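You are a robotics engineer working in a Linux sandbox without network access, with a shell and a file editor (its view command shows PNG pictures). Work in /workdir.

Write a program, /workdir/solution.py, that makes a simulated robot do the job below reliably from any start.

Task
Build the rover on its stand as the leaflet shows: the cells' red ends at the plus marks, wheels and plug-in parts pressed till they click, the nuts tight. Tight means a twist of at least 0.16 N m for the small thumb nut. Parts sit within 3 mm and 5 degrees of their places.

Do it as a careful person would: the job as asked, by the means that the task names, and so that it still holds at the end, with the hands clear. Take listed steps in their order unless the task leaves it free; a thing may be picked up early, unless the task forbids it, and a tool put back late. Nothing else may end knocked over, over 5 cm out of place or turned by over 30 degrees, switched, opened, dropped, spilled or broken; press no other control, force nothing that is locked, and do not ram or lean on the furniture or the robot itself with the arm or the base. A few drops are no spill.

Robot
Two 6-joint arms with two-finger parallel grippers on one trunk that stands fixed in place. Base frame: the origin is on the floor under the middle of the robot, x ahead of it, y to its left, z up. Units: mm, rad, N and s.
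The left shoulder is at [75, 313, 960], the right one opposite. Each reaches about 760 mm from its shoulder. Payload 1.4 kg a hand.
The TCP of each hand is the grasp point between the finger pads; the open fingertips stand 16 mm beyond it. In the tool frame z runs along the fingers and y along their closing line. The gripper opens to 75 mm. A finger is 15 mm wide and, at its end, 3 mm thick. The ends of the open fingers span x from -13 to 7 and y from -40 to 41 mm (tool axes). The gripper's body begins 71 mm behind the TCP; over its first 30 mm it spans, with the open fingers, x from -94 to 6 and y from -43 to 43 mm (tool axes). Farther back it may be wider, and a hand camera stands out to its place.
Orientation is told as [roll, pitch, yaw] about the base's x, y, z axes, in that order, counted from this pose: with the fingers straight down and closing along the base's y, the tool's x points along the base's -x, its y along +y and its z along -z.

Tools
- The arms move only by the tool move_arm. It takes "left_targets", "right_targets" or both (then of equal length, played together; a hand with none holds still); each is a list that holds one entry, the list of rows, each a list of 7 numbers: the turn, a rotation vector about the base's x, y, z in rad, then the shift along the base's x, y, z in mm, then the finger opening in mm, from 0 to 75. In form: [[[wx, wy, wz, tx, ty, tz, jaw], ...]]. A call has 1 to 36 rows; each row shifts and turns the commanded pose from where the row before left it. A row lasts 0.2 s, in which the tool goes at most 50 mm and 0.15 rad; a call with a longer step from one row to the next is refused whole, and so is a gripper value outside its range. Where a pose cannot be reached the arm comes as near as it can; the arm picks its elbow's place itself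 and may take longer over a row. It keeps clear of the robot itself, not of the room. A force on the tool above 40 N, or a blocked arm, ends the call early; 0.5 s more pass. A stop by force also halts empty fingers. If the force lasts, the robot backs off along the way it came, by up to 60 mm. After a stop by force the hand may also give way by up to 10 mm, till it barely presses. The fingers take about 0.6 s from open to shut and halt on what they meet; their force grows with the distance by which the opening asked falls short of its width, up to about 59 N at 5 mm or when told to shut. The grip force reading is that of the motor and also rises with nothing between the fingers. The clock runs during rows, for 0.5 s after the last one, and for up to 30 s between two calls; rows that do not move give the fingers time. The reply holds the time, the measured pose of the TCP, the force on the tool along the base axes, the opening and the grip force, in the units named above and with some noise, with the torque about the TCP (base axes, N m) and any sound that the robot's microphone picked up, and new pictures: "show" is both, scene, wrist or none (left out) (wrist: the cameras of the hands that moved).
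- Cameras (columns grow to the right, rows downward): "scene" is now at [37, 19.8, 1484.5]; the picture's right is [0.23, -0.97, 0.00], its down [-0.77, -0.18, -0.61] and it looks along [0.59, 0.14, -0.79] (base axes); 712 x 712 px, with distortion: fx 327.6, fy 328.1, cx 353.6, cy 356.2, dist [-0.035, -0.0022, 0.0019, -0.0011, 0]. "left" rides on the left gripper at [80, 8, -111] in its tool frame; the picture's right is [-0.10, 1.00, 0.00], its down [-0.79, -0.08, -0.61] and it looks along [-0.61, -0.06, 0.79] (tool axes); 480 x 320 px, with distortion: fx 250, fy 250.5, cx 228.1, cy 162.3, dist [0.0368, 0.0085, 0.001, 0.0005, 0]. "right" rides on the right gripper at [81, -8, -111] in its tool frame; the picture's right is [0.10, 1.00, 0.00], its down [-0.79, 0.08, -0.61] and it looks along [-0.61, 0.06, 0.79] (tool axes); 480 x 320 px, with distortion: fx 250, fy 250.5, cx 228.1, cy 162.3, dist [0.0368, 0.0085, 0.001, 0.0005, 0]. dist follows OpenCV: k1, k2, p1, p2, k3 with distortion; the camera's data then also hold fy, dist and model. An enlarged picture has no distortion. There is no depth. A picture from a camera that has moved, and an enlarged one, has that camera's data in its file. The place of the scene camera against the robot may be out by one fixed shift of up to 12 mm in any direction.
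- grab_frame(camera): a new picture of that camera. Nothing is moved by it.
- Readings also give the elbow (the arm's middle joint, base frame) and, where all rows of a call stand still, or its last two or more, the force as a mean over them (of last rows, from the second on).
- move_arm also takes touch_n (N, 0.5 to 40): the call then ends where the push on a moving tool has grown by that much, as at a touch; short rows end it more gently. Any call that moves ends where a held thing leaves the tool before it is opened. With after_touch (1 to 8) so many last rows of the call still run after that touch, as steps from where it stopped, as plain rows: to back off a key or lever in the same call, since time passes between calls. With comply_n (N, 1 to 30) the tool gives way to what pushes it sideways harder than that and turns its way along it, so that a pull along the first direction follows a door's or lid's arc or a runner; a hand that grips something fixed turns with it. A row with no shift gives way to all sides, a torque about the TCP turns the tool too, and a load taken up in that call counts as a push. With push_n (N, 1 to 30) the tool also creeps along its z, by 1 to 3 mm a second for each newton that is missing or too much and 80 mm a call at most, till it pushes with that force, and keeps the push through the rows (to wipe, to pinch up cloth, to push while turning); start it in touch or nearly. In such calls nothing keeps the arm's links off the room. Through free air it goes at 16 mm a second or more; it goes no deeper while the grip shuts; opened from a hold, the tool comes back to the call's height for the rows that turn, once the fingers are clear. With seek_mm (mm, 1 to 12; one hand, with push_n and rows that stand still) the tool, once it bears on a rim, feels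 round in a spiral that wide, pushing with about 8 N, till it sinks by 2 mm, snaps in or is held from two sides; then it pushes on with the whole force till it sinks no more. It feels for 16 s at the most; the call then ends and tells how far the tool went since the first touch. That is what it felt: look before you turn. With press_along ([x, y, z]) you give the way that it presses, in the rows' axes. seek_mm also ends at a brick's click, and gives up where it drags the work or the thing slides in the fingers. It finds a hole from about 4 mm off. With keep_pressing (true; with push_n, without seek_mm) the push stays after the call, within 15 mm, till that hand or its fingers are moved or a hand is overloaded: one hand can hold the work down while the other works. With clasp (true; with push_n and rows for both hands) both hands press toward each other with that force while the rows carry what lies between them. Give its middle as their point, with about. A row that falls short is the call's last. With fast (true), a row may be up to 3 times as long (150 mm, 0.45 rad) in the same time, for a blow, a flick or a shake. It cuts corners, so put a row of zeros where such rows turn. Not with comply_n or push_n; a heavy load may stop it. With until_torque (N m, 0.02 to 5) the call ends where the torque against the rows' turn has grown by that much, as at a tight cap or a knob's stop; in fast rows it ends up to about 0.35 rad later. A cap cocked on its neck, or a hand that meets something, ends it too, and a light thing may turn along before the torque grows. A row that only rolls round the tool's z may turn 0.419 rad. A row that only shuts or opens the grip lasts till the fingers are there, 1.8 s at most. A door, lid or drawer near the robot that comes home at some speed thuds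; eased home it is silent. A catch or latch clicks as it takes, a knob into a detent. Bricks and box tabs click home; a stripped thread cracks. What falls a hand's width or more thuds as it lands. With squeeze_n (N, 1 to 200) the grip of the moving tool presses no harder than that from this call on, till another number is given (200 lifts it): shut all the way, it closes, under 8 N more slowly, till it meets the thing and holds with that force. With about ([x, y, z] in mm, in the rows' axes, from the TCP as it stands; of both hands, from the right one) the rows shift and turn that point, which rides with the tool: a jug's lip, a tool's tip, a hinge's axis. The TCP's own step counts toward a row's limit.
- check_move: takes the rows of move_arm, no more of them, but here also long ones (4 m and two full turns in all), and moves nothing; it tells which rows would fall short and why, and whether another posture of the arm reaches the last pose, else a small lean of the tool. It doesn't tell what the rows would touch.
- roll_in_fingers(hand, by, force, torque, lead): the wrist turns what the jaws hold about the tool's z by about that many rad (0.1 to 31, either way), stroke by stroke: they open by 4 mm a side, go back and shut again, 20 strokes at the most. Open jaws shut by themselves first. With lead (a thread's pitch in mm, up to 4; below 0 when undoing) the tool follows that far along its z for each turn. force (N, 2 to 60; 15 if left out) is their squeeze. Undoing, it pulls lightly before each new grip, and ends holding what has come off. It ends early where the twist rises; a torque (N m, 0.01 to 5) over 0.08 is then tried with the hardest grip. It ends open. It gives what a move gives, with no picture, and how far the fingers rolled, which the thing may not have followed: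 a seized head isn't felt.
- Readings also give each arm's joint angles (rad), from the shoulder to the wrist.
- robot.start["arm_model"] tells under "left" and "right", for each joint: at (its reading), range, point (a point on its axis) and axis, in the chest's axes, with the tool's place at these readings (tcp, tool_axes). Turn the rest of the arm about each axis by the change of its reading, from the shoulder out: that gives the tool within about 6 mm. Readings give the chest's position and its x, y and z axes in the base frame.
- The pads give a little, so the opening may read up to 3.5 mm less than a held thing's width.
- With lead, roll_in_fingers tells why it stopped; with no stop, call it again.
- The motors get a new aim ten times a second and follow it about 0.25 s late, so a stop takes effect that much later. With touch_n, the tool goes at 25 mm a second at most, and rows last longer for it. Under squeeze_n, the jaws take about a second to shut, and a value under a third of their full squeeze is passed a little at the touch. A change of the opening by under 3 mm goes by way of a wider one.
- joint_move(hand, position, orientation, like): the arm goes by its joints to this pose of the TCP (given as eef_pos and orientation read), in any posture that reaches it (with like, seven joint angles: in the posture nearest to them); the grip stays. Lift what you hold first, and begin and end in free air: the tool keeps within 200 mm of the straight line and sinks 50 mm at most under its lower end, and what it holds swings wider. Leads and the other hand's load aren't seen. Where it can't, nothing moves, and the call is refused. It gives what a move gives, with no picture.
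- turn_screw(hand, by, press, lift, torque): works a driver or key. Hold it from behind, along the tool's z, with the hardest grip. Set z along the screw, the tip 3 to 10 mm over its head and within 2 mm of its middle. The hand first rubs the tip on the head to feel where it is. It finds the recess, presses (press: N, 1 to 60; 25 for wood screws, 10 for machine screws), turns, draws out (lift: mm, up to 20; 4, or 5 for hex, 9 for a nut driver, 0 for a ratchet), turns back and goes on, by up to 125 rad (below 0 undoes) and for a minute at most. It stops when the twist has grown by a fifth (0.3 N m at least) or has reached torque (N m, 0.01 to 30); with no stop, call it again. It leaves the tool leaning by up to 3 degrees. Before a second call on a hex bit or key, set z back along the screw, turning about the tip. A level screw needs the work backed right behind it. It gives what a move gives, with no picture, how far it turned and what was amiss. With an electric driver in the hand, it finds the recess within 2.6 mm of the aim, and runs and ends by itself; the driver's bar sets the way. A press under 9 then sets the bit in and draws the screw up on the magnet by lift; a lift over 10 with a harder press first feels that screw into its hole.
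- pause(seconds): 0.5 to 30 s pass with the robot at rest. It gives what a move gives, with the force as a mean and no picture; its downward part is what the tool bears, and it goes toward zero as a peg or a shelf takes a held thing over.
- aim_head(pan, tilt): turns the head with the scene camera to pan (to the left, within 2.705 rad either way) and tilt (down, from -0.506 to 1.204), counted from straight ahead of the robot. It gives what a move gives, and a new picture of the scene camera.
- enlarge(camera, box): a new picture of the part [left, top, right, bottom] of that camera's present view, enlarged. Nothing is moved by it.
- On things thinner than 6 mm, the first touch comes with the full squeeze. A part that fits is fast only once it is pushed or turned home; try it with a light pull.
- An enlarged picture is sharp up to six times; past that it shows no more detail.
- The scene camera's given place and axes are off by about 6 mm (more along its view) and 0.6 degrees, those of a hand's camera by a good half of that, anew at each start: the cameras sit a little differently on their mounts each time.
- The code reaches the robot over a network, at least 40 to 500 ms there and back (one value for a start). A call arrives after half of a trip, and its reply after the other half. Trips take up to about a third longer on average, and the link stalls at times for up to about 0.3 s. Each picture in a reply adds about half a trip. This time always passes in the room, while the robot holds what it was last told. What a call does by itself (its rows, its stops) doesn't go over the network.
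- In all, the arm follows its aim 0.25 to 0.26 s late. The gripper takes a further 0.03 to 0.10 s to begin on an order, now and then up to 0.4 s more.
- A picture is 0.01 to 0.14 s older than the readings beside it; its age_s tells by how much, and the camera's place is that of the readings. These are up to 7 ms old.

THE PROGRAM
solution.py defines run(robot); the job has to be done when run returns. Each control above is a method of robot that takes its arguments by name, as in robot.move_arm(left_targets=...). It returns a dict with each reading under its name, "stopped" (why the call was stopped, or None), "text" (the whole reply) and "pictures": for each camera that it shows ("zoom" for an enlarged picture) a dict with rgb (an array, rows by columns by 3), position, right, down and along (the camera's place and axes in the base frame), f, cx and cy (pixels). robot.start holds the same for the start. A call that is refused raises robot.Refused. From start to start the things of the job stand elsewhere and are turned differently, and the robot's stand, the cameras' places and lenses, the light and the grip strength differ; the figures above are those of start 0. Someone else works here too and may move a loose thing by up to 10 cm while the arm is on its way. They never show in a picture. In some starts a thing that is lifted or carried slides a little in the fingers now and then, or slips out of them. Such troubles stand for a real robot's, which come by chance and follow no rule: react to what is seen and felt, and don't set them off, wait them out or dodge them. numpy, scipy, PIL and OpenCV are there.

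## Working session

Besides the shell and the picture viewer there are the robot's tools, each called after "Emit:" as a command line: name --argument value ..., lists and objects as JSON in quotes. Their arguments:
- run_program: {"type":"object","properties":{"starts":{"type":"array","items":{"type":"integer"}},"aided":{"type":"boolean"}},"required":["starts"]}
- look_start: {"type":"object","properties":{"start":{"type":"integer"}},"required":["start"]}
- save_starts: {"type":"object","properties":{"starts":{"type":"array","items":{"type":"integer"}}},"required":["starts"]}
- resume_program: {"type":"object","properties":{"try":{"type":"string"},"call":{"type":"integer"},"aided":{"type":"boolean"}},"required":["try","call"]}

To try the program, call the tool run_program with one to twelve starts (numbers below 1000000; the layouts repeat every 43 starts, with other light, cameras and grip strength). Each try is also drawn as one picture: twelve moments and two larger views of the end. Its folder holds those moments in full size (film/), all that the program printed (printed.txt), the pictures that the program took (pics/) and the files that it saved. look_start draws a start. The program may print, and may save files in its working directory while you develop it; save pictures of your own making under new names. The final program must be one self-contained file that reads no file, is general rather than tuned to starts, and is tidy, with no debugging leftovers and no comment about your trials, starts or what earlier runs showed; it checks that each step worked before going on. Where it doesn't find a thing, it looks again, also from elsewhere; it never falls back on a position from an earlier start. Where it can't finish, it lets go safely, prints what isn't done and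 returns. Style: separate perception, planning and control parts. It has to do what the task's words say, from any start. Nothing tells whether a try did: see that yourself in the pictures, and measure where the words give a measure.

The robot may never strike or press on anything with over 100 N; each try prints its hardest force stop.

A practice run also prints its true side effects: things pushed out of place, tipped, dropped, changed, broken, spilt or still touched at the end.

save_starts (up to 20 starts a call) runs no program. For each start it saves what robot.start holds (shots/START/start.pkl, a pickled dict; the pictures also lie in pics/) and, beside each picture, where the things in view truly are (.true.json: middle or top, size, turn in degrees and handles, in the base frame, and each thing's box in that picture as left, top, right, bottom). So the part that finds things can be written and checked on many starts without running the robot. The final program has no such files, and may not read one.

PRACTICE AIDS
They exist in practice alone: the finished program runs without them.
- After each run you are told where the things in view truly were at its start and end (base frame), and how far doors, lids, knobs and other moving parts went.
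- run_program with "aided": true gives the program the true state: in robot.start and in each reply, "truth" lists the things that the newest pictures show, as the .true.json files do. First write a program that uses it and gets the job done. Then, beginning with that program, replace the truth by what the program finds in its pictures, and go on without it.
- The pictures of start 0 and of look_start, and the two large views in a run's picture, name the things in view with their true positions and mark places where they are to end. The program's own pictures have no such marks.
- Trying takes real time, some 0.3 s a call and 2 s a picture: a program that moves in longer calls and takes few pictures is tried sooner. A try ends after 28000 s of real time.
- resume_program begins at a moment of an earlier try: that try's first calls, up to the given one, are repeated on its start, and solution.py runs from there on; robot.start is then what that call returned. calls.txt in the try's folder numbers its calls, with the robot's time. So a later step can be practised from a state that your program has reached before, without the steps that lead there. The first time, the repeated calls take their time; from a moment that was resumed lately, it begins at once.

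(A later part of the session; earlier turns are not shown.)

```bash
cd /workdir; cat src/d_bench.py
```

```text
from c_vision import *


# ======================================================================
# Perception: what lies where on the bench
# ======================================================================

class Trouble(Exception):
    """A step did not work."""


class Part(Body):
    """A part of the kit; seat is set once it is mounted."""

    def __init__(self, kind, at):
        super().__init__(kind.shape, at)
        self.kind, self.seat = kind, None

    @property
    def middle(self):
        return apply(self.pose, self.kind.middle)


def tint(rgb):
    """Hue and saturation as log ratios, and the log of the brightness."""
    logs = np.log(np.asarray(rgb, np.float32) + 12)
    level = logs.mean(axis=-1)
    return logs - level[..., None], level


@functools.cache
def resting_turns(kind):
    """The turns in which a part can rest on a level surface, without repeats."""
    hulls = [ConvexHull(s.points) for s in kind.shape.solids]
    weight = np.average([h.points.mean(axis=0) for h in hulls], axis=0, weights=[h.volume for h in hulls])
    points = kind.shape.points - weight
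    downs = []
    for down in sorted(ConvexHull(points).equations[:, :3], key=lambda n: -abs(n[2])):
        level = Rotation.align_vectors([-Z], [down])[0].as_matrix()
        tipped = unit(np.array([(0.16 * np.cos(a), 0.16 * np.sin(a), -1) for a in np.arange(8) * np.pi / 4])) @ level
        if (points @ tipped.T).max(axis=0).min() < (points @ down).max() - 0.05:
            continue
        same = [t @ down for t in kind.twins]
        if not any(length(d - s) < 0.2 if kind.axis is None else abs((d - s) @ kind.axis) < 0.1
                   for d, _ in downs for s in same):
            downs.append((down, level))
    return [level for _, level in downs]


class Bench:
    """The known things, in a frame near the robot's base frame in which the mat is level."""

    def __init__(self, chassis):
        self.chassis = Body(CHASSIS, chassis)
        self.level = chassis[2, 3] - CHASSIS_HEIGHT
        self.mat = Body(Shape([box(-900, 900, -1200, 1200, -5, 0, MAT, plain=True)]),
                        pose((*chassis[:2, 3], self.level)), weight=0)
        self.trays, self.obstacles, self.parts = [], [], []
        self.front = chassis[0, 3] - 110

    def fixtures(self):
        return [self.mat, self.chassis] + self.trays

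    def bodies(self, without=()):
        return [b for b in self.fixtures() + self.parts if b not in without]

    def loose(self, kind):
        return [p for p in self.parts if p.kind is kind and p.seat is None]

    def lacking(self):
        kinds = [seat.kind for seat in STEPS]
        for part in self.parts:
            kinds.remove(part.kind)
        return kinds

    def floors(self, place, reach):
        """The heights of the surfaces that lie within reach of a place."""
        levels, covered = [], False
        for body in self.trays + [self.chassis]:
            corners = body.shape.solids[0].points[:, :2]
            local = apply(inverse(body.pose), place)[:2]
            outside = np.max([corners.min(axis=0) - local, local - corners.max(axis=0)])
            if outside < reach:
                levels.append(body.pose[2, 3])
            covered |= outside < -reach
        return levels + [self.level] * (not covered)

    def top_view(self, view, camera, height, half=(300, 700), cell=2.0):
        """The picture laid flat on a level plane round the chassis, and the place of each of its cells."""
        x, y = np.meshgrid(np.arange(-half[0], half[0], cell), np.arange(-half[1], half[1], cell), indexing="ij")
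        places = np.stack([x + self.chassis.pose[0, 3], y + self.chassis.pose[1, 3], np.full(x.shape, height)], axis=-1)
        pixels = view.pixels(apply(inverse(camera), places))
        return view.colours(pixels, 1.2) * view.holds(pixels)[..., None], places


class Survey:
    """Finds the chassis, the trays, the nested parts and the big obstacles with the head's camera."""

    AIMS = [(0, 1.0), (0, 0.75), (0.6, 0.9), (-0.6, 0.9), (0, 1.2)]
    AREA = np.array([(x, y, z) for x in (-230, 230) for y in (-480, 510) for z in (-35, 10)])
    TILE = 142

    def __init__(self, robot):
        self.robot = robot
        self.wide = self.camera = None

    def enlarged(self, points):
        """A sharp view of the region round some points."""
        pixels = np.clip(self.wide.pixels(apply(inverse(self.camera), points)), 0, self.wide.size)
        low, high = pixels.min(axis=0), pixels.max(axis=0)
        counts = np.maximum(np.ceil((high - low) / (self.TILE - 8)), 1).astype(int)
        pictures = []
        for tile in np.ndindex(*counts):
            middle = low + (high - low) * (np.array(tile) + 0.5) / counts
            corner = np.clip(middle - self.TILE / 2, 0, self.wide.size - self.TILE).astype(int)
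            reply = self.robot.enlarge(camera="scene", box=[*corner.tolist(), *(corner + self.TILE).tolist()])
            pictures.append(reply["pictures"]["zoom"])
        return View.joined(pictures, self.wide)

    def whole(self, bench):
        return self.enlarged(self.AREA + bench.chassis.pose[:3, 3])

    def run(self):
        """Returns the bench and the view in which it was found."""
        for pan, tilt in self.AIMS:
            self.wide = View(self.robot.aim_head(pan=pan, tilt=tilt)["pictures"]["scene"])
            for guess in self.red_plates():
                self.camera = self.wide.reported
                view = self.enlarged(self.AREA + guess)
                bench = self.find_chassis(view, guess)
                if bench:
                    self.find_trays(view, bench)
                    self.find_obstacles(bench)
                    return bench, view
        raise Trouble("the chassis is nowhere to be seen")

    def red_plates(self):
        """The places of the largest red patches, taken to be as large as the chassis."""
        r, g, b = np.moveaxis(self.wide.image.astype(float), 2, 0)
        red = ((r > 2.3 * g) & (r > 2.0 * b) & (g < 1.5 * b) & (r > 50)).astype(np.uint8)
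        patches = [cv2.convexHull(c) for c in cv2.findContours(red, cv2.RETR_EXTERNAL, cv2.CHAIN_APPROX_SIMPLE)[0]]
        plate = ConvexHull(CHASSIS.solids[0].points[:, :2]).volume
        for patch in sorted(patches, key=cv2.contourArea, reverse=True)[:2]:
            rays = self.wide.rays(patch[:, 0]) @ self.wide.reported[:3, :3].T
            if cv2.contourArea(patch) > 500 and rays[:, 2].max() < -0.2:
                flat = rays / -rays[:, 2:]
                drop = np.sqrt(plate / ConvexHull(flat[:, :2]).volume)
                yield self.wide.reported[:3, 3] + drop * (flat.min(axis=0) + flat.max(axis=0)) / 2

    def find_chassis(self, view, guess):
        for yaw in np.radians([0, 10, -10, 20, -20]):
            bench = Bench(pose(guess, rot_z(yaw)))
            chassis = Body(CHASSIS, bench.chassis.pose, spread((0, 0, 6), 30))
            fit = Fit([view], self.wide.reported, spread((0.6, 0.6, 0), 0), [chassis, bench.mat])
            fit.slide(40, chassis).refine((24, 16, 12, 6, 3, 2))
            if chassis.support > 0.5:
                self.camera = fit.camera
                return Bench(chassis.pose)
        return None

    def find_trays(self, view, bench):
        colours, places = bench.top_view(view, self.camera, bench.level + BOARD_HEIGHT)
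        wooden = np.float32(np.linalg.norm(tint(colours)[0] - tint(WOOD)[0], axis=2) < 0.25) * (colours[..., 0] > 45)
        cell, across = places[1, 0, 0] - places[0, 0, 0], places[..., 1] - bench.chassis.pose[1, 3]
        for tray in TRAYS:
            x0, x1, y0, y1 = tray.bounds
            size = np.array([y1 - y0, x1 - x0]) / cell
            inner, outer = (cv2.boxFilter(wooden, -1, tuple((size + rim).astype(int)), normalize=False,
                                          borderType=cv2.BORDER_CONSTANT) for rim in (0, 16))
            score = (2 * inner - outer) * (np.abs(across * tray.side - 230) < 150)
            middle = places[np.unravel_index(score.argmax(), score.shape)]
            tries = []
            for yaw in heading(bench.chassis.pose) + np.radians([0, 3, -3, 7, -7]):
                at = pose(middle, rot_z(yaw)) @ pose((-(x0 + x1) / 2, -(y0 + y1) / 2, 0))
                board = Body(tray.shape, at, spread((0, 0, 4), (10, 10, 0)))
                nested = [Body(kind.shape, at @ nest, leader=board) for kind, nest in tray.nests]
                fit = Fit([view], self.camera, spread(0.1, 1.5), [board, *nested, *bench.fixtures()])
                fit.slide(20, board).refine((16, 12, 6, 3, 2))
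                tries.append((np.median([b.support for b in [board] + nested]), board.pose, fit.camera))
                if tries[-1][0] > 0.6:
                    break
            support, at, camera = max(tries, key=lambda t: t[0])
            if support > 0.35:
                self.camera = camera
                bench.trays.append(Body(tray.shape, at))
                bench.parts += [Part(kind, at @ nest) for kind, nest in tray.nests]
        bench.parts = [p for p in bench.parts if still_there(view, self.camera, bench, p)]

    def find_obstacles(self, bench):
        """Wall off the leaflet behind the chassis and the orange cloth beside the trays."""
        colours, places = bench.top_view(self.wide, self.camera, bench.level, (450, 900))
        if bench.trays:
            wood = np.vstack([apply(b.pose, b.shape.solids[0].points[4:] * 0.8) for b in bench.trays])
            colours = colours * WOOD / np.median(self.wide.colours(self.wide.pixels(apply(inverse(self.camera), wood))[None], 1.2)[0], axis=0)
        hue, level = tint(colours)
        x0, y0 = bench.chassis.pose[:2, 3]
        green = (np.linalg.norm(hue - tint(MAT)[0], axis=2) < 0.2) & (np.abs(places[..., 1] - y0) < 400)
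        bench.front = np.min(places[green.sum(axis=1) > 50, 0, 0], initial=bench.front)
        pale = (np.linalg.norm(hue, axis=2) < 0.17) & (level > tint(WOOD)[1] - 0.3)
        for tray in bench.trays:
            corners, local = tray.shape.solids[0].points[:, :2], apply(inverse(tray.pose), places)[..., :2]
            pale &= np.any((local < corners.min(axis=0) - 25) | (local > corners.max(axis=0) + 25), axis=2)
        pale = cv2.morphologyEx(np.uint8(pale & (places[..., 0] > x0 + 110)), cv2.MORPH_OPEN, np.ones((5, 21)))
        solids = []
        for y in np.arange(y0 - 360, y0 + 360, 30):
            strip = places[(pale > 0) & (np.abs(places[..., 1] - y - 15) < 15)]
            if len(strip):
                solids.append(box(strip[:, 0].min() - 5, x0 + 600, y, y + 30, bench.level, bench.level + 300, WHITE))
        cloth = np.uint8(np.linalg.norm(hue - tint(ORANGE)[0], axis=2) < 0.3)
        cloth = cv2.morphologyEx(cloth, cv2.MORPH_OPEN, np.ones((17, 17)))
        for patch in cv2.findContours(cloth, cv2.RETR_EXTERNAL, cv2.CHAIN_APPROX_SIMPLE)[0]:
            corners = cv2.approxPolyDP(cv2.convexHull(patch), 2, True)[:, 0]
            solids.append(prism(places[corners[:, 1], corners[:, 0], :2], bench.level, bench.level + 55, ORANGE))
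        bench.obstacles = [Body(Shape([s]), np.eye(4), weight=0) for s in solids]


def still_there(view, camera, bench, part):
    """Fit a part where it was last seen, and tell whether the picture bears it out."""
    body = Body(part.shape, part.pose, spread((0.5, 0.5, 3), (2, 2, 0.2)))
    Fit([view], camera, None, [body] + hiding(bench.bodies([part]), part.middle, 150)).refine((6, 3, 2))
    if body.support > 0.45:
        part.pose = body.pose
    return body.support > 0.45


def hiding(bodies, place, reach):
    """Copies of the bodies near a place that only hide things."""
    return [Body(b.shape, b.pose, riding=b.riding, weight=0) for b in bodies
            if b.riding or not isinstance(b, Part) or length(b.middle - place) < reach + b.kind.radius]


def resemblance(hue, level, colour, darker=0.3):
    """From 0 to 1: how like a colour each pixel is; shade may make it darker."""
    wanted_hue, wanted_level = tint(colour)
    off_hue = np.sum((hue - wanted_hue) ** 2, axis=-1) / (0.13 + 0.17 * np.linalg.norm(wanted_hue, axis=-1)) ** 2
    off_level = np.maximum(np.maximum(level - wanted_level - 0.3, wanted_level - darker - level), 0) / 0.25
    return np.exp(-(off_hue + off_level ** 2) / 2)


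class Search:
    """Looks in one view for parts that lie anywhere on the bench, whichever way up."""

    def __init__(self, view, camera, bench, hand=()):
        self.view, self.camera, self.bench, self.hand = view, camera, bench, list(hand)
        self.shrink = max(1.0, view.f / (camera[2, 3] - bench.level) * 0.8)
        small = cv2.resize(view.image, None, fx=1 / self.shrink, fy=1 / self.shrink, interpolation=cv2.INTER_AREA)
        self.size = np.array(small.shape[1::-1])
        expected, known = self.painted()
        small = small / self.light(small, expected, known)
        self.hue, self.level = tint(small)
        green = np.linalg.norm(self.hue - tint(MAT)[0], axis=2) < 0.25
        mat = resemblance(self.hue, self.level, np.median(small[green], axis=0) if green.sum() > 2000 else MAT, 0.8)
        wood = resemblance(self.hue, self.level, WOOD, 0.8) ** 2
        on_mat = cv2.morphologyEx(np.uint8(mat > 0.6), cv2.MORPH_OPEN, np.ones((7, 7))) | np.all(expected == WOOD, axis=2)
        inside = np.zeros(known.shape, np.uint8)
        if on_mat.any():
            cv2.fillConvexPoly(inside, cv2.convexHull(cv2.findNonZero(on_mat)), 1)
        things = resemblance(self.hue, self.level, expected, 0.8) * np.any(expected != MAT, axis=2) * np.any(expected != WOOD, axis=2)
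        self.explained = np.max([mat, wood, cv2.dilate(np.float32(things), np.ones((3, 3))), known, 1 - inside], axis=0)

    def painted(self):
        """A rough picture of the known things, and the pixels of which nothing can be expected."""
        expected, known = np.full((*self.size[::-1], 3), MAT, np.uint8), np.zeros(self.size[::-1], np.uint8)
        for body in self.bench.bodies([self.bench.mat]) + self.bench.obstacles + self.hand:
            for solid in body.shape.solids:
                points = apply(body.seen_from(self.camera), solid.points)
                if points[:, 2].min() > 5:
                    outline = cv2.convexHull(np.int32(np.round(self.view.pixels(points) / self.shrink)))
                    if solid.shiny or not body.weight or isinstance(body, Part):
                        cv2.fillConvexPoly(known, outline, 1)
                    elif not solid.plain:
                        cv2.fillConvexPoly(expected, outline, solid.colour)
        return expected, cv2.dilate(known, np.ones((5, 5)))

    @staticmethod
    def light(small, expected, known):
        """The picture's brightness and cast, from the trays or else the mat."""
        for colour in (WOOD, MAT):
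            seen = small[np.all(expected == colour, axis=2) & (known == 0)]
            seen = seen[np.linalg.norm(tint(seen)[0] - tint(colour)[0], axis=1) < 0.35]
            if len(seen) > 2000:
                return np.maximum(np.median(seen, axis=0) / colour, 0.2).astype(np.float32)
        return np.ones(3, np.float32)

    def ray(self, cell):
        return self.camera[:3, :3] @ self.view.rays((np.asarray(cell) + 0.5) * self.shrink - 0.5)

    def met(self, cell, height):
        """Where the ray through a cell of the small picture reaches a height."""
        ray = self.ray(cell)
        return self.camera[:3, 3] + ray * (height - self.camera[2, 3]) / min(ray[2], -0.05)

    def cell_of(self, points):
        return (self.view.pixels(apply(inverse(self.camera), points)) + 0.5) / self.shrink - 0.5

    def spots(self, kind):
        """Cells at which the part's colour shows and no known thing accounts for it."""
        odd = np.float32(np.maximum(resemblance(self.hue, self.level, kind.mark, 0.6) - self.explained, 0))
        odd = cv2.morphologyEx(odd, cv2.MORPH_OPEN, np.ones((2, 2)))
        scale = self.view.f / length(self.met(self.size / 2, self.bench.level) - self.camera[:3, 3]) / self.shrink
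        size = max(0.3 * kind.radius * scale, 2)
        score = cv2.GaussianBlur(odd, (0, 0), size) - cv2.GaussianBlur(odd, (0, 0), 3 * size)
        for _ in range(8):
            cell = np.unravel_index(score.argmax(), score.shape)[::-1]
            if score[cell[::-1]] < 0.03:
                return
            yield cell
            cv2.circle(score, tuple(map(int, cell)), int(3 * size), 0, -1)

    def evidence(self, kind, at, reach):
        """How much better a part explains the colours than what is known: in all, for each cell, and at which shift."""
        corners = self.cell_of(apply(at, kind.shape.points))
        low, high = np.floor(corners.min(axis=0)).astype(int), np.ceil(corners.max(axis=0)).astype(int) + 1
        if np.any(high - low > self.size) or np.any(high < 0) or np.any(low > self.size):
            return 0.0, 0.0, np.zeros(2)
        cells = np.stack(np.meshgrid(np.arange(low[0], high[0]), np.arange(low[1], high[1])), axis=-1)
        faces = first_faces(self.view, inverse(self.camera) @ at, kind.shape, (cells.reshape(-1, 2) + 0.5) * self.shrink - 0.5)
        mirrors_floor = kind.shape.shiny & (kind.shape.planes[:, :3] @ at[2, :3] < 0.3)
        solids = np.where((faces < 0) | mirrors_floor[faces], -1, kind.shape.owner[faces]).reshape(cells.shape[:2])
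        rows, columns = (np.clip(np.arange(a - reach, b + reach), 0, n - 1) for a, b, n in zip(low[::-1], high[::-1], self.size[::-1]))
        window = np.ix_(rows, columns)
        hue, level, explained = self.hue[window], self.level[window], self.explained[window]
        total = np.zeros((2 * reach + 1,) * 2, np.float32)
        for k in np.unique(solids[solids >= 0]):
            gain = resemblance(hue, level, kind.shape.solids[k].colour, 0.6) - explained
            total += cv2.matchTemplate(np.float32(gain), np.float32(solids == k), cv2.TM_CCORR)
        best = np.unravel_index(total.argmax(), total.shape)
        return total[best], total[best] / max((solids >= 0).sum(), 1), np.array(best[::-1]) - reach

    def guesses(self, kind, cell):
        """Resting poses at a spot, the likeliest first."""
        floor = self.bench.floors(self.met(cell, self.bench.level + 15), 0)[0]
        rated = []
        for rest in resting_turns(kind):
            heights = (kind.shape.points - kind.middle) @ rest[2]
            middle = self.met(cell, floor + 0.8 * np.ptp(heights))
            middle[2] = floor - heights.min()
            reach = int((0.5 * kind.radius + 2) * self.view.f / length(middle - self.camera[:3, 3]) / self.shrink)
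            upright = kind.axis is not None and abs(rest[2] @ kind.axis) > 0.99
            turned = []
            for yaw in [0] if upright else np.radians(np.arange(0, 360, 15)):
                axes = rot_z(yaw) @ rest
                total, each, shift = self.evidence(kind, pose(middle - axes @ kind.middle, axes), reach)
                at = pose(self.met(self.cell_of(middle) + shift, middle[2]) - axes @ kind.middle, axes)
                turned.append((each * max(total, 0) ** 0.5, at))
            rated += [t for k, t in enumerate(turned) if t[0] >= max(turned[k - 1][0], turned[(k + 1) % len(turned)][0])]
        rated.sort(key=lambda r: -r[0])
        return [at for score, at in rated[:8] if score > max(0.4 * rated[0][0], 1.5)]

    def settled(self, kind, at):
        """The guess fitted on each surface near it: its merit, the evidence for it, and its pose."""
        eye, middle = self.camera[:3, 3], apply(at, kind.middle)
        bottom = apply(at, kind.shape.points)[:, 2].min()
        others = hiding(self.bench.bodies(), middle, 60) + self.hand
        floors = self.bench.floors(middle, kind.radius)
        for floor in floors:
            start = shifted(at, (middle - eye) * (floor - bottom) / (middle - eye)[2])
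            body = Body(kind.shape, start, spread((8, 8, 10), (4, 4, 1.5)) if len(floors) > 1 else spread((2, 2, 10), (4, 4, 0.5)))
            Fit([self.view], self.camera, None, [body] + others).refine((8, 4, 3, 2))
            total, each, _ = self.evidence(kind, body.pose, 0)
            gap = abs(apply(body.pose, kind.shape.points)[:, 2].min() - floor)
            upright = (-0.25 if kind is SPACER else 0.15) * (body.pose[2, 2] > 0.9)
            yield body.support * body.count / (body.count + 10) + each + upright - 0.03 * gap, total, body.pose

    def find(self, kind):
        """Add to the bench the part of this kind that can be made out best, if any."""
        found = []
        for cell in self.spots(kind):
            fits = [f for at in self.guesses(kind, cell) for f in self.settled(kind, at)]
            found += sorted(fits, key=lambda f: -f[0] * max(f[1], 0) ** 0.1)[:1]
            if found and found[-1][0] > 1.35:
                break
        merit, _, at = max(found, key=lambda f: f[0], default=(0, 0, None))
        if merit < 0.8:
            return None
        part = Part(kind, at)
        part.support = merit
        self.bench.parts.append(part)
        outline = cv2.convexHull(np.int32(np.round(self.cell_of(apply(at, kind.shape.points)))))
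        cv2.fillConvexPoly(self.explained, outline, 1)
        cv2.polylines(self.explained, [outline], True, 1, 3)
        return part

    def complete(self):
        """Look for every part that the bench lacks; the big ones first, as they hide the small ones."""
        for kind in sorted(self.bench.lacking(), key=lambda k: (k is SPACER, -k.radius)):
            self.find(kind)
```

```bash
cd /workdir; cat src/e_arm.py src/f_eyes.py
```

```text
from d_bench import *


# ======================================================================
# The arms: kinematics, and what the hand cameras teach about their errors
# ======================================================================

class Linkage:
    """The six joints of one arm, as its motors reckon them."""

    SHOULDER, UPPER_ARM, FOREARM, WRIST, TOOL = 20.0, 264.0, (-60.0, 0, 245.0), 74.0, (44.0, 0, 166.3)

    def __init__(self, start, name):
        model = start["arm_model"][name]
        self.sign = 1 if name == "right" else -1
        self.ranges = np.array([r for r in model["range"] if r[1] > r[0]])
        self.base = np.array(start["chest position"]) + [*model["point"][0][:2], 0]

    def chain(self, q):
        """The tool's pose, and a point on each joint's axis with that axis."""
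        place, R, points, axes = self.base, np.eye(3), [], []
        for angle, axis, link in zip(q, (self.sign * Z, Y, Y, Y, self.sign * X, Y),
                                     (self.SHOULDER * X, self.UPPER_ARM * Z, self.FOREARM, self.WRIST * Z, 0 * Z, 0 * Z)):
            points.append(place)
            axes.append(R @ axis)
            R = R @ (rot_x if axis[0] else rot_y if axis[1] else rot_z)(angle * axis.sum())
            place = place + R @ link
        R = R @ rot_x(-self.sign * np.pi / 2)
        return pose(place + R @ self.TOOL, R), np.array(points), np.array(axes)

    def tool(self, q):
        return self.chain(q)[0]

    def joints(self, T):
        """The joint angles for one pose or an array of them; a pose out of reach gives a straight elbow."""
        s, R = self.sign, T[..., :3, :3]
        x, y, z = np.moveaxis(T[..., :3, 3] - R @ self.TOOL - self.base, -1, 0)
        swing = np.arctan2(y, x)
        M = R @ rot_x(s * np.pi / 2)
        c, n = np.cos(swing)[..., None], np.sin(swing)[..., None]
        outward, sideways = c * M[..., 0, :] + n * M[..., 1, :], c * M[..., 1, :] - n * M[..., 0, :]
        slope = np.arctan2(s * outward[..., 1], s * M[..., 2, 1]) % (2 * np.pi)
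        out, up = np.hypot(x, y) - self.SHOULDER - self.WRIST * np.sin(slope), z - self.WRIST * np.cos(slope)
        a, b = self.UPPER_ARM, length(self.FOREARM)
        bend = np.arccos(np.clip((out ** 2 + up ** 2 - a * a - b * b) / (2 * a * b), -1, 1))
        lift = np.arctan2(out, up) - np.arctan2(b * np.sin(bend), a + b * np.cos(bend))
        elbow = bend + self.straight_elbow()
        return np.stack([s * swing, lift, elbow, slope - lift - elbow, np.arccos(np.clip(sideways[..., 1], -1, 1)),
                         np.arctan2(s * sideways[..., 0], -s * sideways[..., 2])], axis=-1)

    def straight_elbow(self):
        return np.arctan2(-self.FOREARM[0], self.FOREARM[2])

    def margin(self, q):
        """How far, in rad, a posture keeps from the joints' stops and, in like measure, from singular postures."""
        stops = np.minimum(q - self.ranges[:, 0], self.ranges[:, 1] - q).min(axis=-1)
        spare = (self.UPPER_ARM + length(self.FOREARM)) * (1 - np.cos((q[..., 2] - self.straight_elbow()) / 2))
        return np.min([stops, spare / 130, (np.sin(q[..., 4]) - 0.35) / 2], axis=0)


class Calibration:
    """A Kalman filter for where the tool truly is on the bench, given the motors' angles.

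    Its state: joint offsets, the joints' sag per N m, the base's turn and shift, and a local turn and
    shift of the tool, which fades as the tool moves on.
    """

    OFFSET, SAG, BASE, LOCAL = (slice(k, k + 6) for k in (0, 6, 12, 18))
    DEVIATION = np.r_[np.radians([0.8, 0.8, 0.8, 2.5, 2.5, 2.8, 0.2, 0.2, 0.2, 1, 1, 1, 0.7, 0.7, 0.7]), 10, 10, 12,
                      np.radians([0.25] * 3), [1.2] * 3]
    MASSES = np.array([0, 0.8, 0.6, 0.4, 0.4, 1.0])

    def __init__(self, linkage):
        self.linkage, self.last = linkage, None
        self.state, self.doubt = np.zeros(24), np.diag(self.DEVIATION ** 2)

    def loads(self, q):
        """The torque of the arm's weight about each joint."""
        T, points, axes = self.linkage.chain(q)
        middles = (points + np.vstack([points[1:], T[:3, 3]])) / 2
        return np.array([np.cross(self.MASSES[j:] @ (middles[j:] - points[j]), -9.81e-3 * Z) @ axes[j] for j in range(6)])

    def bent(self, q):
        return self.state[self.OFFSET] + self.state[self.SAG] * self.loads(q)

    def base(self):
        return nudged(pose(self.linkage.base), self.state[self.BASE]) @ pose(-self.linkage.base)

    def tool(self, q):
        return nudged(self.base() @ self.linkage.tool(q + self.bent(q)), self.state[self.LOCAL])

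    def joints(self, T):
        """The motor angles that bring the tool to one pose, or to each of an array of poses."""
        T = np.array(T)
        T[..., :3, :3] = turn(-self.state[self.LOCAL][:3]) @ T[..., :3, :3]
        T[..., :3, 3] -= self.state[self.LOCAL][3:]
        q = self.linkage.joints(inverse(self.base()) @ T)
        if q.ndim == 1:
            return q - self.bent(q - self.bent(q))
        return q - self.bent(np.array([0, 0.6, 1.2, 1.1, 1.57, 0]))

    def arrive(self, q):
        """Let the local error fade by the way that the tool has come."""
        T = self.linkage.tool(q)
        if self.last is not None:
            step = difference(T, self.last)
            fade = np.ones(24)
            fade[self.LOCAL] = np.exp(-(length(step[3:]) + 200 * length(step[:3]) + 8) / 200)
            self.state = self.state * fade
            self.doubt = self.doubt * np.outer(fade, fade) + np.diag((1 - fade ** 2) * self.DEVIATION ** 2)
        self.last = T

    def effects(self, q, place):
        """How each number of the state turns and shifts a frame that the tool carries at a place."""
        T, points, axes = self.linkage.chain(q + self.bent(q))
        base = self.base()
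        points, axes = apply(base, points), axes @ base[:3, :3].T
        joints = np.c_[axes, np.cross(axes, place - points)].T
        rigid = [np.block([[np.eye(3), np.zeros((3, 3))], [np.cross(np.eye(3), place - about).T, np.eye(3)]])
                 for about in (points[0], apply(base, T[:3, 3]))]
        return np.hstack([joints, joints * self.loads(q), *rigid])

    def spread(self, q, place):
        effects = self.effects(q, place)
        return effects @ self.doubt @ effects.T

    def learn(self, q, mount, seen, doubt):
        """Take in where a fit, begun from this filter's own guess, has found the camera."""
        before, prior = self.state.copy(), self.doubt
        for _ in range(3):
            camera = self.tool(q) @ mount
            effects = self.effects(q, camera[:3, 3])
            expected = effects @ prior @ effects.T
            gain = prior @ effects.T @ np.linalg.inv(expected)
            self.state = before + gain @ (difference(seen, camera) + effects @ (self.state - before))
        gained = np.linalg.inv(doubt) - np.linalg.inv(expected) + np.diag([1e2] * 3 + [1e-3] * 3)
        noise = 3 * np.linalg.inv(gained) + spread(0.1, 0.3)
        self.doubt = prior - prior @ effects.T @ np.linalg.inv(expected + noise) @ effects @ prior


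# ======================================================================
# Control: moving an arm against the friction in its joints
# ======================================================================

class Arm:
    """One arm with its gripper. Poses are true poses of the tool on the bench.

    load is the part that it holds, and hold that part's pose in the tool frame. Friction lets each joint trail
    its aim by up to a play; aim is reckoned from the rows sent and drawn toward what the readings tell.
    """

    PLAY = np.array([2.6, 7.5, 3.0, 3.2, 3.4, 2.7]) / 1000
    LONGEST_CALL = 36

    def __init__(self, robot, name):
        self.robot, self.name = robot, name
        self.linkage = Linkage(robot.start, name)
        self.calibration = Calibration(self.linkage)
        self.load = self.hold = None
        self.jaw, self.sounds = WIDEST_JAW, []
        self.read(robot.start)
        self.aim, self.unsure = self.q, 3.0
        self.mount = inverse(self.linkage.tool(self.q)) @ View(robot.start["pictures"][name]).reported

    def read(self, reply):
        self.reply = reply
        axes = Rotation.from_euler("xyz", reply[self.name + "_orientation"]).as_matrix() @ np.diag([-1.0, 1, -1])
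        self.q = self.linkage.joints(pose(reply[self.name + "_eef_pos"], axes))
        self.width = reply[self.name + "_gripper_width"]
        self.force = np.array(reply.get(self.name + "_mean force", reply[self.name + "_wrist_force"]))

    @property
    def pose(self):
        return self.calibration.tool(self.q)

    def send(self, rows, **options):
        """Play some rows; tell whether they ran to their end."""
        for k in range(0, len(rows), self.LONGEST_CALL):
            call = [[float(v) for v in (*row, self.jaw)] for row in rows[k:k + self.LONGEST_CALL]]
            self.read(self.robot.move_arm(**{self.name + "_targets": [call]}, show="none", **options))
            self.sounds += re.findall(r"\w+", " ".join(re.findall(r"heard:(.*)", self.reply["text"])))
            if self.reply["stopped"]:
                self.aim, self.unsure = self.q, 3.0
                return False
        return True

    def follow(self, path, rest=0, free=True, **options):
        """Lead the joints through a path, each one's aim ahead of it by its play, and rest for some rows."""
        path, rows = np.array([self.q, *path]), []
        leads = self.PLAY * np.tanh((path - path[np.maximum(np.arange(len(path)) - 4, 0)]) / 0.002)
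        last, start = self.linkage.tool(self.aim), self.q
        for q in (path + leads)[1:]:
            aim = self.linkage.tool(q)
            step = difference(aim, last)
            n = int(max(length(step[:3]) / 0.145, length(step[3:]) / 48)) + 1
            rows += [step / n] * n
            last, self.aim = aim, q
        if not self.send(rows + [np.zeros(6)] * rest, **options):
            return False
        self.unsure += 0.1 + 4 * length(self.q - start)
        if free:
            self.aim = self.aim + (self.q - path[-1]) * self.unsure / (1 + self.unsure)
            self.unsure /= 1 + self.unsure
        return True

    def line(self, goal, pace, start=None):
        """Joint angles along the straight way to a pose, pace mm apart."""
        start = self.pose if start is None else start
        step = difference(goal, start)
        n = int(max(length(step[3:]), 300 * length(step[:3])) / pace) + 1
        return [self.calibration.joints(nudged(start, step * k / n)) for k in range(1, n + 1)]

    def sweep(self, goal, start=None):
        """Joint angles evenly spaced from one posture to another."""
        start = self.q if start is None else start
        n = int(np.max(np.abs(goal - start) * [13, 13, 9, 7, 7, 7])) + 1
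        return list(np.linspace(start, goal, n + 1)[1:])

    def go(self, goal, pace, rest=0, **options):
        return self.follow(self.line(goal, pace), rest, **options)

    def settle(self, goal, way, within, tries=4):
        """Bring the tool near a pose in free air; a miss along one way counts for less."""
        for _ in range(tries):
            miss = difference(goal, self.pose)
            if length(miss[3:] - 0.6 * way * (way @ miss[3:])) < within and length(miss[:3]) < 0.012:
                return
            if not self.go(goal, 5):
                raise Trouble("the hand met something")

    def grip(self, opening, squeeze=200, rest=0):
        self.jaw = float(np.clip(opening, 0, WIDEST_JAW))
        self.send([np.zeros(6)] * (1 + rest), squeeze_n=squeeze)
from e_arm import *


# ======================================================================
# Perception: looking with the hands' cameras
# ======================================================================

def spun_like(kind, at, like):
    """The pose of a part, spun about its axis if it is round, so that it comes nearest to another pose."""
    if kind.axis is None:
        return at
    tilt = Rotation.align_vectors([at[:3, :3] @ kind.axis], [like[:3, :3] @ kind.axis])[0].as_matrix()
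    return pose(at[:3, 3], tilt @ like[:3, :3])


class Eyes:
    """Keeps the bench, the held parts and the arms' calibrations up to date."""

    BACKDROP = Shape([box(-3000, 3000, -3000, 3000, 1000, 1001, (125, 120, 100), plain=True, shiny=True)])

    def __init__(self, robot):
        self.robot, self.survey = robot, Survey(robot)
        self.bench, view = self.survey.run()
        Search(view, self.survey.camera, self.bench).complete()

    def pictures(self, arm, focus=None):
        """The view of a hand's camera, and an enlargement round some points in the camera's frame."""
        reply = self.robot.grab_frame(camera=arm.name)
        views = [View(reply["pictures"][arm.name])]
        if focus is not None:
            pixels, size = views[0].pixels(focus), views[0].size
            span = size * np.clip(np.max((np.ptp(pixels, axis=0) + 50) / size), 0.33, 0.6)
            corner = np.clip((pixels.min(axis=0) + pixels.max(axis=0) - span) / 2, 0, size - span)
            reply = self.robot.enlarge(camera=arm.name, box=[int(v) for v in (*corner, *(corner + span))])
            views.append(View(reply["pictures"]["zoom"]))
        if arm.name + "_eef_pos" in reply:
            arm.read(reply)
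        arm.calibration.arrive(arm.q)
        return views

    @staticmethod
    def hand(arm, frame, riding, weight=0):
        """The fingers and the palm as bodies; frame is the tool's pose."""
        return [Body(FINGERS[s], frame @ pose((0, s * arm.width / 2, 0)), riding=riding, weight=weight)
                for s in (1, -1)] + [Body(PALM, frame, riding=riding, weight=0)]

    def find_mount(self, arm, doubt):
        """Tell from the fingers where the camera sits on the hand; returns the doubt that is left."""
        view = self.pictures(arm)[0]
        bodies = self.hand(arm, np.eye(4), False, 1) + [Body(self.BACKDROP, arm.mount, weight=0)]
        fit = Fit([view], arm.mount, doubt, bodies).refine((20, 12, 6, 3))
        if fit.eye.support < 0.5:
            return doubt
        arm.mount = fit.camera
        return 2 * fit.eye.doubt

    def look(self, arm, part=None, freedom=None):
        """Fit the camera, and one part within a spread if given. Returns that part's fitted body, on the bench."""
        riding = part is not None and part is arm.load
        seen = inverse(arm.mount) @ arm.hold if riding else None if part is None else inverse(arm.pose @ arm.mount) @ part.pose
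        views = self.pictures(arm, None if part is None else apply(seen, part.shape.points))
        camera = arm.pose @ arm.mount
        expected = arm.calibration.spread(arm.q, camera[:3, 3])
        bodies = [Body(b.shape, b.pose, weight=b.weight if b in self.bench.fixtures() else 0.5)
                  for b in self.bench.bodies([part, arm.load])] + self.hand(arm, inverse(arm.mount), True)
        body = None
        if riding:
            frame = np.kron(np.eye(2), arm.mount[:3, :3].T)
            body = Body(part.shape, seen, frame @ freedom @ frame.T, riding=True)
        elif part is not None:
            body = Body(part.shape, part.pose, freedom)
        if arm.load is not None and not riding:
            bodies.append(Body(arm.load.shape, inverse(arm.mount) @ arm.hold, riding=True, weight=0))
        bodies += [body] * (body is not None)
        coarse = Fit(views[:1], camera, expected, bodies)
        reach = 3 * views[0].f * np.sqrt(np.trace(expected[:3, :3]) + np.trace(expected[3:, 3:]) / 200 ** 2) / 1.7
        coarse.slide(np.clip(reach, 10, 45)).refine((16, 12, 6) if reach > 16 else (8, 4))
        fit = Fit(views, camera, expected, bodies)
        fit.priors, fit.eye.pose = coarse.priors, coarse.camera
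        fit.refine((6, 4, 3, 2))
        self.last = fit
        if fit.eye.support < 0.35 or fit.eye.count < 40:
            raise Trouble(f"the {arm.name} hand's camera does not make out the bench")
        arm.calibration.learn(arm.q, arm.mount, fit.camera, fit.eye.doubt)
        if riding:
            body = copy.copy(body)
            body.pose = fit.camera @ body.pose
        return body
```

```bash
cd /workdir; cat src/g_plan.py
```

```text
from f_eyes import *


# ======================================================================
# Planning: which hand takes a part, how, and along which way
# ======================================================================

def lattice(corners, pace):
    """Points that cover a quadrilateral."""
    a, b, c, d = np.asarray(corners, float)
    u, v = (np.linspace(0, 1, int(max(length(p), length(q)) / pace) + 2) for p, q in ((b - a, c - d), (d - a, c - b)))
    u, v = u[:, None, None], v[None, :, None]
    return ((1 - u) * (1 - v) * a + u * (1 - v) * b + u * v * c + (1 - u) * v * d).reshape(-1, 3)


def block_skin(x0, x1, y0, y1, z0, z1, pace):
    ring = [(x0, y0), (x1, y0), (x1, y1), (x0, y1)]
    sides = [[(*a, z0), (*b, z0), (*b, z1), (*a, z1)] for a, b in zip(ring, ring[1:] + ring[:1])]
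    return np.vstack([lattice(face, pace) for face in sides + [[(*p, z1) for p in ring]]])


@functools.cache
def hand_skin():
    """Points on the shut hand, how each moves as the jaws open, and the gap that it should keep from things."""
    finger = np.vstack([lattice([(a[1], a[k], a[0]), (a[2], a[k], a[0]), (b[2], b[k], b[0]), (b[1], b[k], b[0])], 5 if b[0] > -20 else 12)
                        for a, b in zip(FINGER_SECTIONS, FINGER_SECTIONS[1:]) for k in (3, 4)])
    rigid = np.vstack([block_skin(-94, 6, -43, 43, -100, -70, 16), block_skin(-94, 25, -50, 50, -200, -105, 30),
                       block_skin(20, 96, -24, 24, -135, -97, 16)])
    points = np.vstack([finger, finger * [1, -1, 1], rigid])
    opening = np.repeat([0.5, -0.5, 0], [len(finger), len(finger), len(rigid)])[:, None] * Y
    return points, opening, np.interp(-points[:, 2], [-10, 70], [2.5, 8])


def hand_points(opening):
    points, slide, _ = hand_skin()
    return points + slide * np.asarray(opening)[..., None, None]


class Terrain:
    """A map of the heights on the bench, in cells of 1 mm."""

    GAPS, HALF = (0, 1, 2, 3, 5, 8, 16), np.array([400, 750])

    def __init__(self, bench, without=()):
        self.corner = bench.chassis.pose[:2, 3] - self.HALF
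        heights = np.full(2 * self.HALF, bench.level, np.float32)
        for body in bench.bodies([bench.mat, *without]) + bench.obstacles:
            points, planes = apply(body.pose, body.shape.points), body.shape.planes @ inverse(body.pose)
            for (a, b), (c, d) in zip(body.shape.point_ranges, body.shape.face_ranges):
                self.raise_to(heights, points[a:b], planes[c:d])
        self.maps = {}
        for gap in range(self.GAPS[-1] + 1):
            if gap in self.GAPS:
                self.maps[gap] = heights
            heights = cv2.dilate(heights, cv2.getStructuringElement(cv2.MORPH_RECT if gap % 2 else cv2.MORPH_CROSS, (3, 3)))

    def raise_to(self, heights, points, planes):
        """Raise the map to the upper side of a convex solid."""
        flat = points[:, :2] - self.corner
        low, high = (np.clip(v, 0, heights.shape).astype(int) for v in (flat.min(axis=0), flat.max(axis=0) + 2))
        if np.all(high > low):
            inside = cv2.fillConvexPoly(np.zeros(high - low, np.uint8), cv2.convexHull(np.int32((flat - low)[:, ::-1] * 16)), 1, shift=4)
            x, y = (np.arange(a, b) + c for a, b, c in zip(low, high, self.corner))
            top = np.full(inside.shape, points[:, 2].max())
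            for a, b, c, d in planes[planes[:, 2] > 0.2]:
                top = np.minimum(top, -(a * x[:, None] + b * y + d) / c)
            window = heights[low[0]:high[0], low[1]:high[1]]
            np.maximum(window, top, out=window, where=inside > 0, casting="unsafe")

    def heights(self, points, gap):
        """The greatest heights within a gap round some points."""
        x, y = (np.clip((points[..., k] - self.corner[k] + 0.5).astype(int), 0, 2 * self.HALF[k] - 1) for k in (0, 1))
        return self.maps[gap][x, y]

    def clearance(self, points):
        """How far, up to 8 mm, each point is from the things on the bench."""
        clear = np.full(points.shape[:-1], 8.0)
        near = points[..., 2] < self.heights(points, 8) + 8
        close = points[near]
        clear[near] = np.max([np.minimum(gap, close[:, 2] - self.heights(close, gap)) for gap in self.GAPS[:-1]], axis=0)
        return clear

    def headroom(self, points):
        """How far some points stand above all that is near them."""
        return (points[..., 2] - self.heights(points, 16)).min(axis=-1)


class Grasps:
    """The ways to hold a kind of part: the tool's pose in the part's frame, the width and a cost for each."""

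    def __init__(self, kind):
        tools, widths, costs = [], [], []
        for point, closing, width, cost in kind.pinches:
            skin = hand_points(width + 1.5)
            start = unit(np.cross(closing, np.cross(closing, Z)))
            signs = (1, -1) if kind.axis is None else (1,)
            for pitch, sign, (bite, loss) in itertools.product(np.radians(np.arange(0, 360, 7.5)), signs, kind.bites):
                along = turn(closing * pitch) @ start
                axes = np.c_[np.cross(sign * closing, along), sign * closing, along]
                tool = pose(point - bite * along, axes)
                depth = apply(tool, skin) @ kind.shape.planes[:, :3].T + kind.shape.planes[:, 3]
                if np.maximum.reduceat(depth, [a for a, _ in kind.shape.face_ranges], axis=1).min() > 0.2:
                    tools.append(tool)
                    widths.append(width)
                    costs.append(cost + loss)
        self.tools, self.widths, self.costs = np.array(tools), np.array(widths), np.array(costs)
        spins = [np.eye(3)] if kind.axis is None else [turn(kind.axis * a) for a in np.radians(np.arange(0, 360, 10))]
        self.turns = np.array([pose(axes=twin @ spin) for twin in kind.twins for spin in spins])


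grasps_of = functools.cache(Grasps)


class Stance:
    """The best way for one arm to have each grasp on a part at one pose."""

    PLAY = ((6.0, 0.0), (4.0, 0.2), (2.5, 0.6))

    def __init__(self, arm, kind, at, terrain, entry=Z, grasps=None, releasing=False):
        grasps = grasps or grasps_of(kind)
        self.arm, self.entry = arm, entry
        parts = at @ grasps.turns
        tools = parts[None] @ grasps.tools[:, None]
        postures = self.posture_costs(tools)
        order, each = np.argsort(postures, axis=1), np.arange(len(tools))
        self.costs, self.openings, best = np.full(len(tools), np.inf), np.zeros(len(tools)), order[:, 0].copy()
        for spin, (play, loss) in itertools.product(order.T, self.PLAY):
            open_ = np.flatnonzero(postures[each, spin] + loss < self.costs - 0.1)
            if len(open_):
                opening = np.minimum(grasps.widths[open_] + 2 * play * (0.7 if releasing else 1), WIDEST_JAW)
                costs = postures[open_, spin[open_]] + loss + crowding(tools[open_, spin[open_]], opening, terrain)
                better = costs < self.costs[open_]
                k = open_[better]
                self.costs[k], self.openings[k], best[k] = costs[better], opening[better], spin[k]
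        self.tools, self.parts = tools[each, best], parts[best]

    def posture_costs(self, tools):
        """Best are joints far from their stops, fingers that point down and close level, and a camera that looks down."""
        arm, costs = self.arm, np.full(tools.shape[:-2], np.inf)
        downward = (tools[..., 2, 2] < -0.5) & (np.abs(tools[..., 2, 1]) < 0.65)
        T = tools[downward]
        away = T.copy()
        away[:, :3, 3] += 20 * self.entry + 45 * Z
        margin = np.minimum(*(arm.linkage.margin(arm.calibration.joints(t)) for t in (T, away)))
        view = -(T[:, 2, :3] @ arm.mount[:3, 2])
        costs[downward] = np.where(margin > 0.03, 0.6 * np.maximum(0.16 / np.maximum(margin, 0.03) - 1, 0) + 1.5 * (1 + T[:, 2, 2])
                                   + 6 * T[:, 2, 1] ** 2 + 3 * np.maximum(0.6 - view, 0), np.inf)
        return costs


def crowding(tools, openings, terrain):
    """A cost for how near the hand comes to things at each of some poses."""
    points = hand_points(openings) @ np.swapaxes(tools[:, :3, :3], 1, 2) + tools[:, None, :3, 3]
    share = (terrain.clearance(points) / hand_skin()[2]).min(axis=1, initial=1)
    return np.where(share > 0.3, 6 * (1 - share) ** 2, np.inf)


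class Carry:
    """The cheapest way to take a part from one pose to another with one grasp; a stance for each arm at both."""

    def __init__(self, kind, takes, leaves):
        grasps = grasps_of(kind)
        costs = np.array([a.costs + b.costs + grasps.costs for a, b in zip(takes, leaves)])
        hand, k = np.unravel_index(costs.argmin(), costs.shape)
        take, leave = takes[hand], leaves[hand]
        self.cost, self.arm, self.entry = costs[hand, k], take.arm, leave.entry
        self.grasp, self.width = grasps.tools[k], grasps.widths[k]
        self.start, self.opening = take.parts[k], take.openings[k]
        self.goal, self.release = leave.parts[k], leave.openings[k]
        self.part = self.seat = None


class Planner:
    """Chooses the next carry for a seat: straight there if it can, else to a better place on the bench."""

    REGRASP = 4.0

    def __init__(self, bench, arms):
        self.bench, self.arms = bench, arms

    def stances(self, kind, at, terrain, **options):
        return [Stance(arm, kind, at, terrain, **options) for arm in self.arms]

    def next_carry(self, seat):
        kind = seat.kind
        parts = self.bench.loose(kind)
        seats = [s for s in STEPS[STEPS.index(seat):] if s.kind is kind][:len(parts)]
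        takes = [self.stances(kind, p.pose, Terrain(self.bench, [p])) for p in parts]
        terrain = Terrain(self.bench)
        leaves = [self.stances(kind, self.bench.chassis.pose @ s.pose, terrain, entry=self.bench.chassis.pose[:3, :3] @ s.entry,
                               releasing=True) for s in seats]
        carries = [[Carry(kind, take, leave) for take in takes] for leave in leaves]
        k = min(itertools.permutations(range(len(parts)), len(seats)),
                key=lambda order: sum(min(row[k].cost, 12) for row, k in zip(carries, order)))[0]
        carry = carries[0][k]
        carry.seat = seat
        least = min(np.min(s.costs + grasps_of(kind).costs) for s in leaves[0]) + min(np.min(s.costs) for s in takes[k])
        if not np.isfinite(least):
            raise Trouble(f"no hand can get at the {kind.name} or its place")
        if carry.cost > least + self.REGRASP:
            carry = min(carry, self.detour(parts[k], takes[k], leaves[0]), key=lambda c: c.cost)
        if not np.isfinite(carry.cost):
            raise Trouble(f"no way is found to bring the {kind.name} to its place")
        carry.part = parts[k]
        return carry

    def free_places(self, part, terrain):
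        """Level places with room round them, in easy reach of the left, both or the right arm."""
        bench, room = self.bench, part.kind.radius + 14
        x0, y0 = bench.chassis.pose[:2, 3]
        spots = np.array([(x, y, 0) for x in np.arange(bench.front + room + 10, x0 + 130, 10) for y in np.arange(y0 - 480, y0 + 480, 10)])
        ring = np.array([(r * np.cos(a), r * np.sin(a), 0) for r in np.linspace(0, room, 5) for a in np.arange(12) * np.pi / 6])
        heights = terrain.heights(spots[:, None] + ring, 5)
        spots[:, 2] = heights.max(axis=1)
        spots = spots[(np.ptp(heights, axis=1) < 1) & (spots[:, 2] < bench.level + BOARD_HEIGHT + 1)]
        cramped = np.clip(terrain.heights(spots[:, None] + 3 * ring, 16) - spots[:, 2:], 0, 40).mean(axis=1)
        return [spots[np.argmin(np.hypot(spots[:, 0] - 400, spots[:, 1] - y) + 8 * cramped)] for y in (260, 0, -260)] if len(spots) else []

    def detour(self, part, takes, leaves):
        """The first carry of the cheapest chain that rests the part once or twice on its way."""
        kind, terrain = part.kind, Terrain(self.bench, [part])
        stops = []
        for place, rest in itertools.product(self.free_places(part, terrain), steady_turns(kind)):
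            upright = kind.axis is not None and abs(rest[2] @ kind.axis) > 0.99
            for yaw in [0] if upright else np.radians(np.arange(0, 360 if len(kind.twins) == 1 else 180, 45)):
                axes = rot_z(yaw) @ rest
                at = pose(place - axes @ kind.middle - Z * ((kind.shape.points - kind.middle) @ axes[2]).min(), axes)
                stops.append(self.stances(kind, at, terrain))
        onward = [Carry(kind, stop, leaves).cost for stop in stops]
        onward = [min([cost] + [Carry(kind, stop, other).cost + self.REGRASP + later for other, later in zip(stops, onward)])
                  for stop, cost in zip(stops, onward)]
        carries = [Carry(kind, takes, stop) for stop in stops]
        for carry, later in zip(carries, onward):
            carry.cost += self.REGRASP + later
        return min(carries, key=lambda c: c.cost, default=Carry(kind, takes, leaves))


def steady_turns(kind):
    """The resting turns in which a part may be put down: as it is mounted, or a spacer on its side."""
    return [np.eye(3)] + [rot_y(np.pi / 2)] * (kind is SPACER)


def carried_points(arm, opening=None):
    """Points on the hand and on what it holds, in the tool frame."""
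    points = hand_points(arm.width if opening is None else opening)
    return points if arm.load is None else np.vstack([points, apply(arm.hold, arm.load.shape.points)])


def above(arm, tool, terrain, least, room=18):
    """A pose at least some way over a tool pose, at which the hand and its load stand clear of the bench."""
    for rise in np.arange(least, least + 100, 4):
        lifted = shifted(tool, rise * Z)
        if terrain.headroom(apply(lifted, carried_points(arm))) > room:
            return lifted
    return shifted(tool, (least + 30) * Z)


def route(arm, goal, terrain):
    """Joint angles that lead to a posture over everything on the bench."""
    points, best = carried_points(arm, max(arm.width, arm.jaw)), None
    for lift, fold in ((0, 0), (0.05, 0), (0.1, 0), (0.17, 0.03), (0.26, 0.08), (0.4, 0.25), (0.6, 0.5)):
        up = np.array([0, -lift, fold, 0, 0, 0])
        path = arm.sweep(arm.q + up) + arm.sweep(goal + up, arm.q + up) + arm.sweep(goal, goal + up) if lift else arm.sweep(goal)
        room = np.array([terrain.headroom(apply(arm.calibration.tool(q), points)) for q in [arm.q] + path])
        steps = np.arange(len(room))
        wanted = np.minimum(np.minimum(room[0] - 3 + 5 * steps, room[-1] - 3 + 5 * steps[::-1]), 35)
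        shortfall = np.max(wanted - room)
        if best is None or shortfall < best[0]:
            best = shortfall, path, room.min() - min(room[0], room[-1], 8)
        if shortfall <= 0:
            break
    if best[2] < -4:
        raise Trouble("no free way is found for the arm")
    return best[1]


def way_out(tool):
    """The direction nearest to straight up in which open fingers slide off a part."""
    return unit(Z - tool[2, 1] * tool[:3, 1])
```

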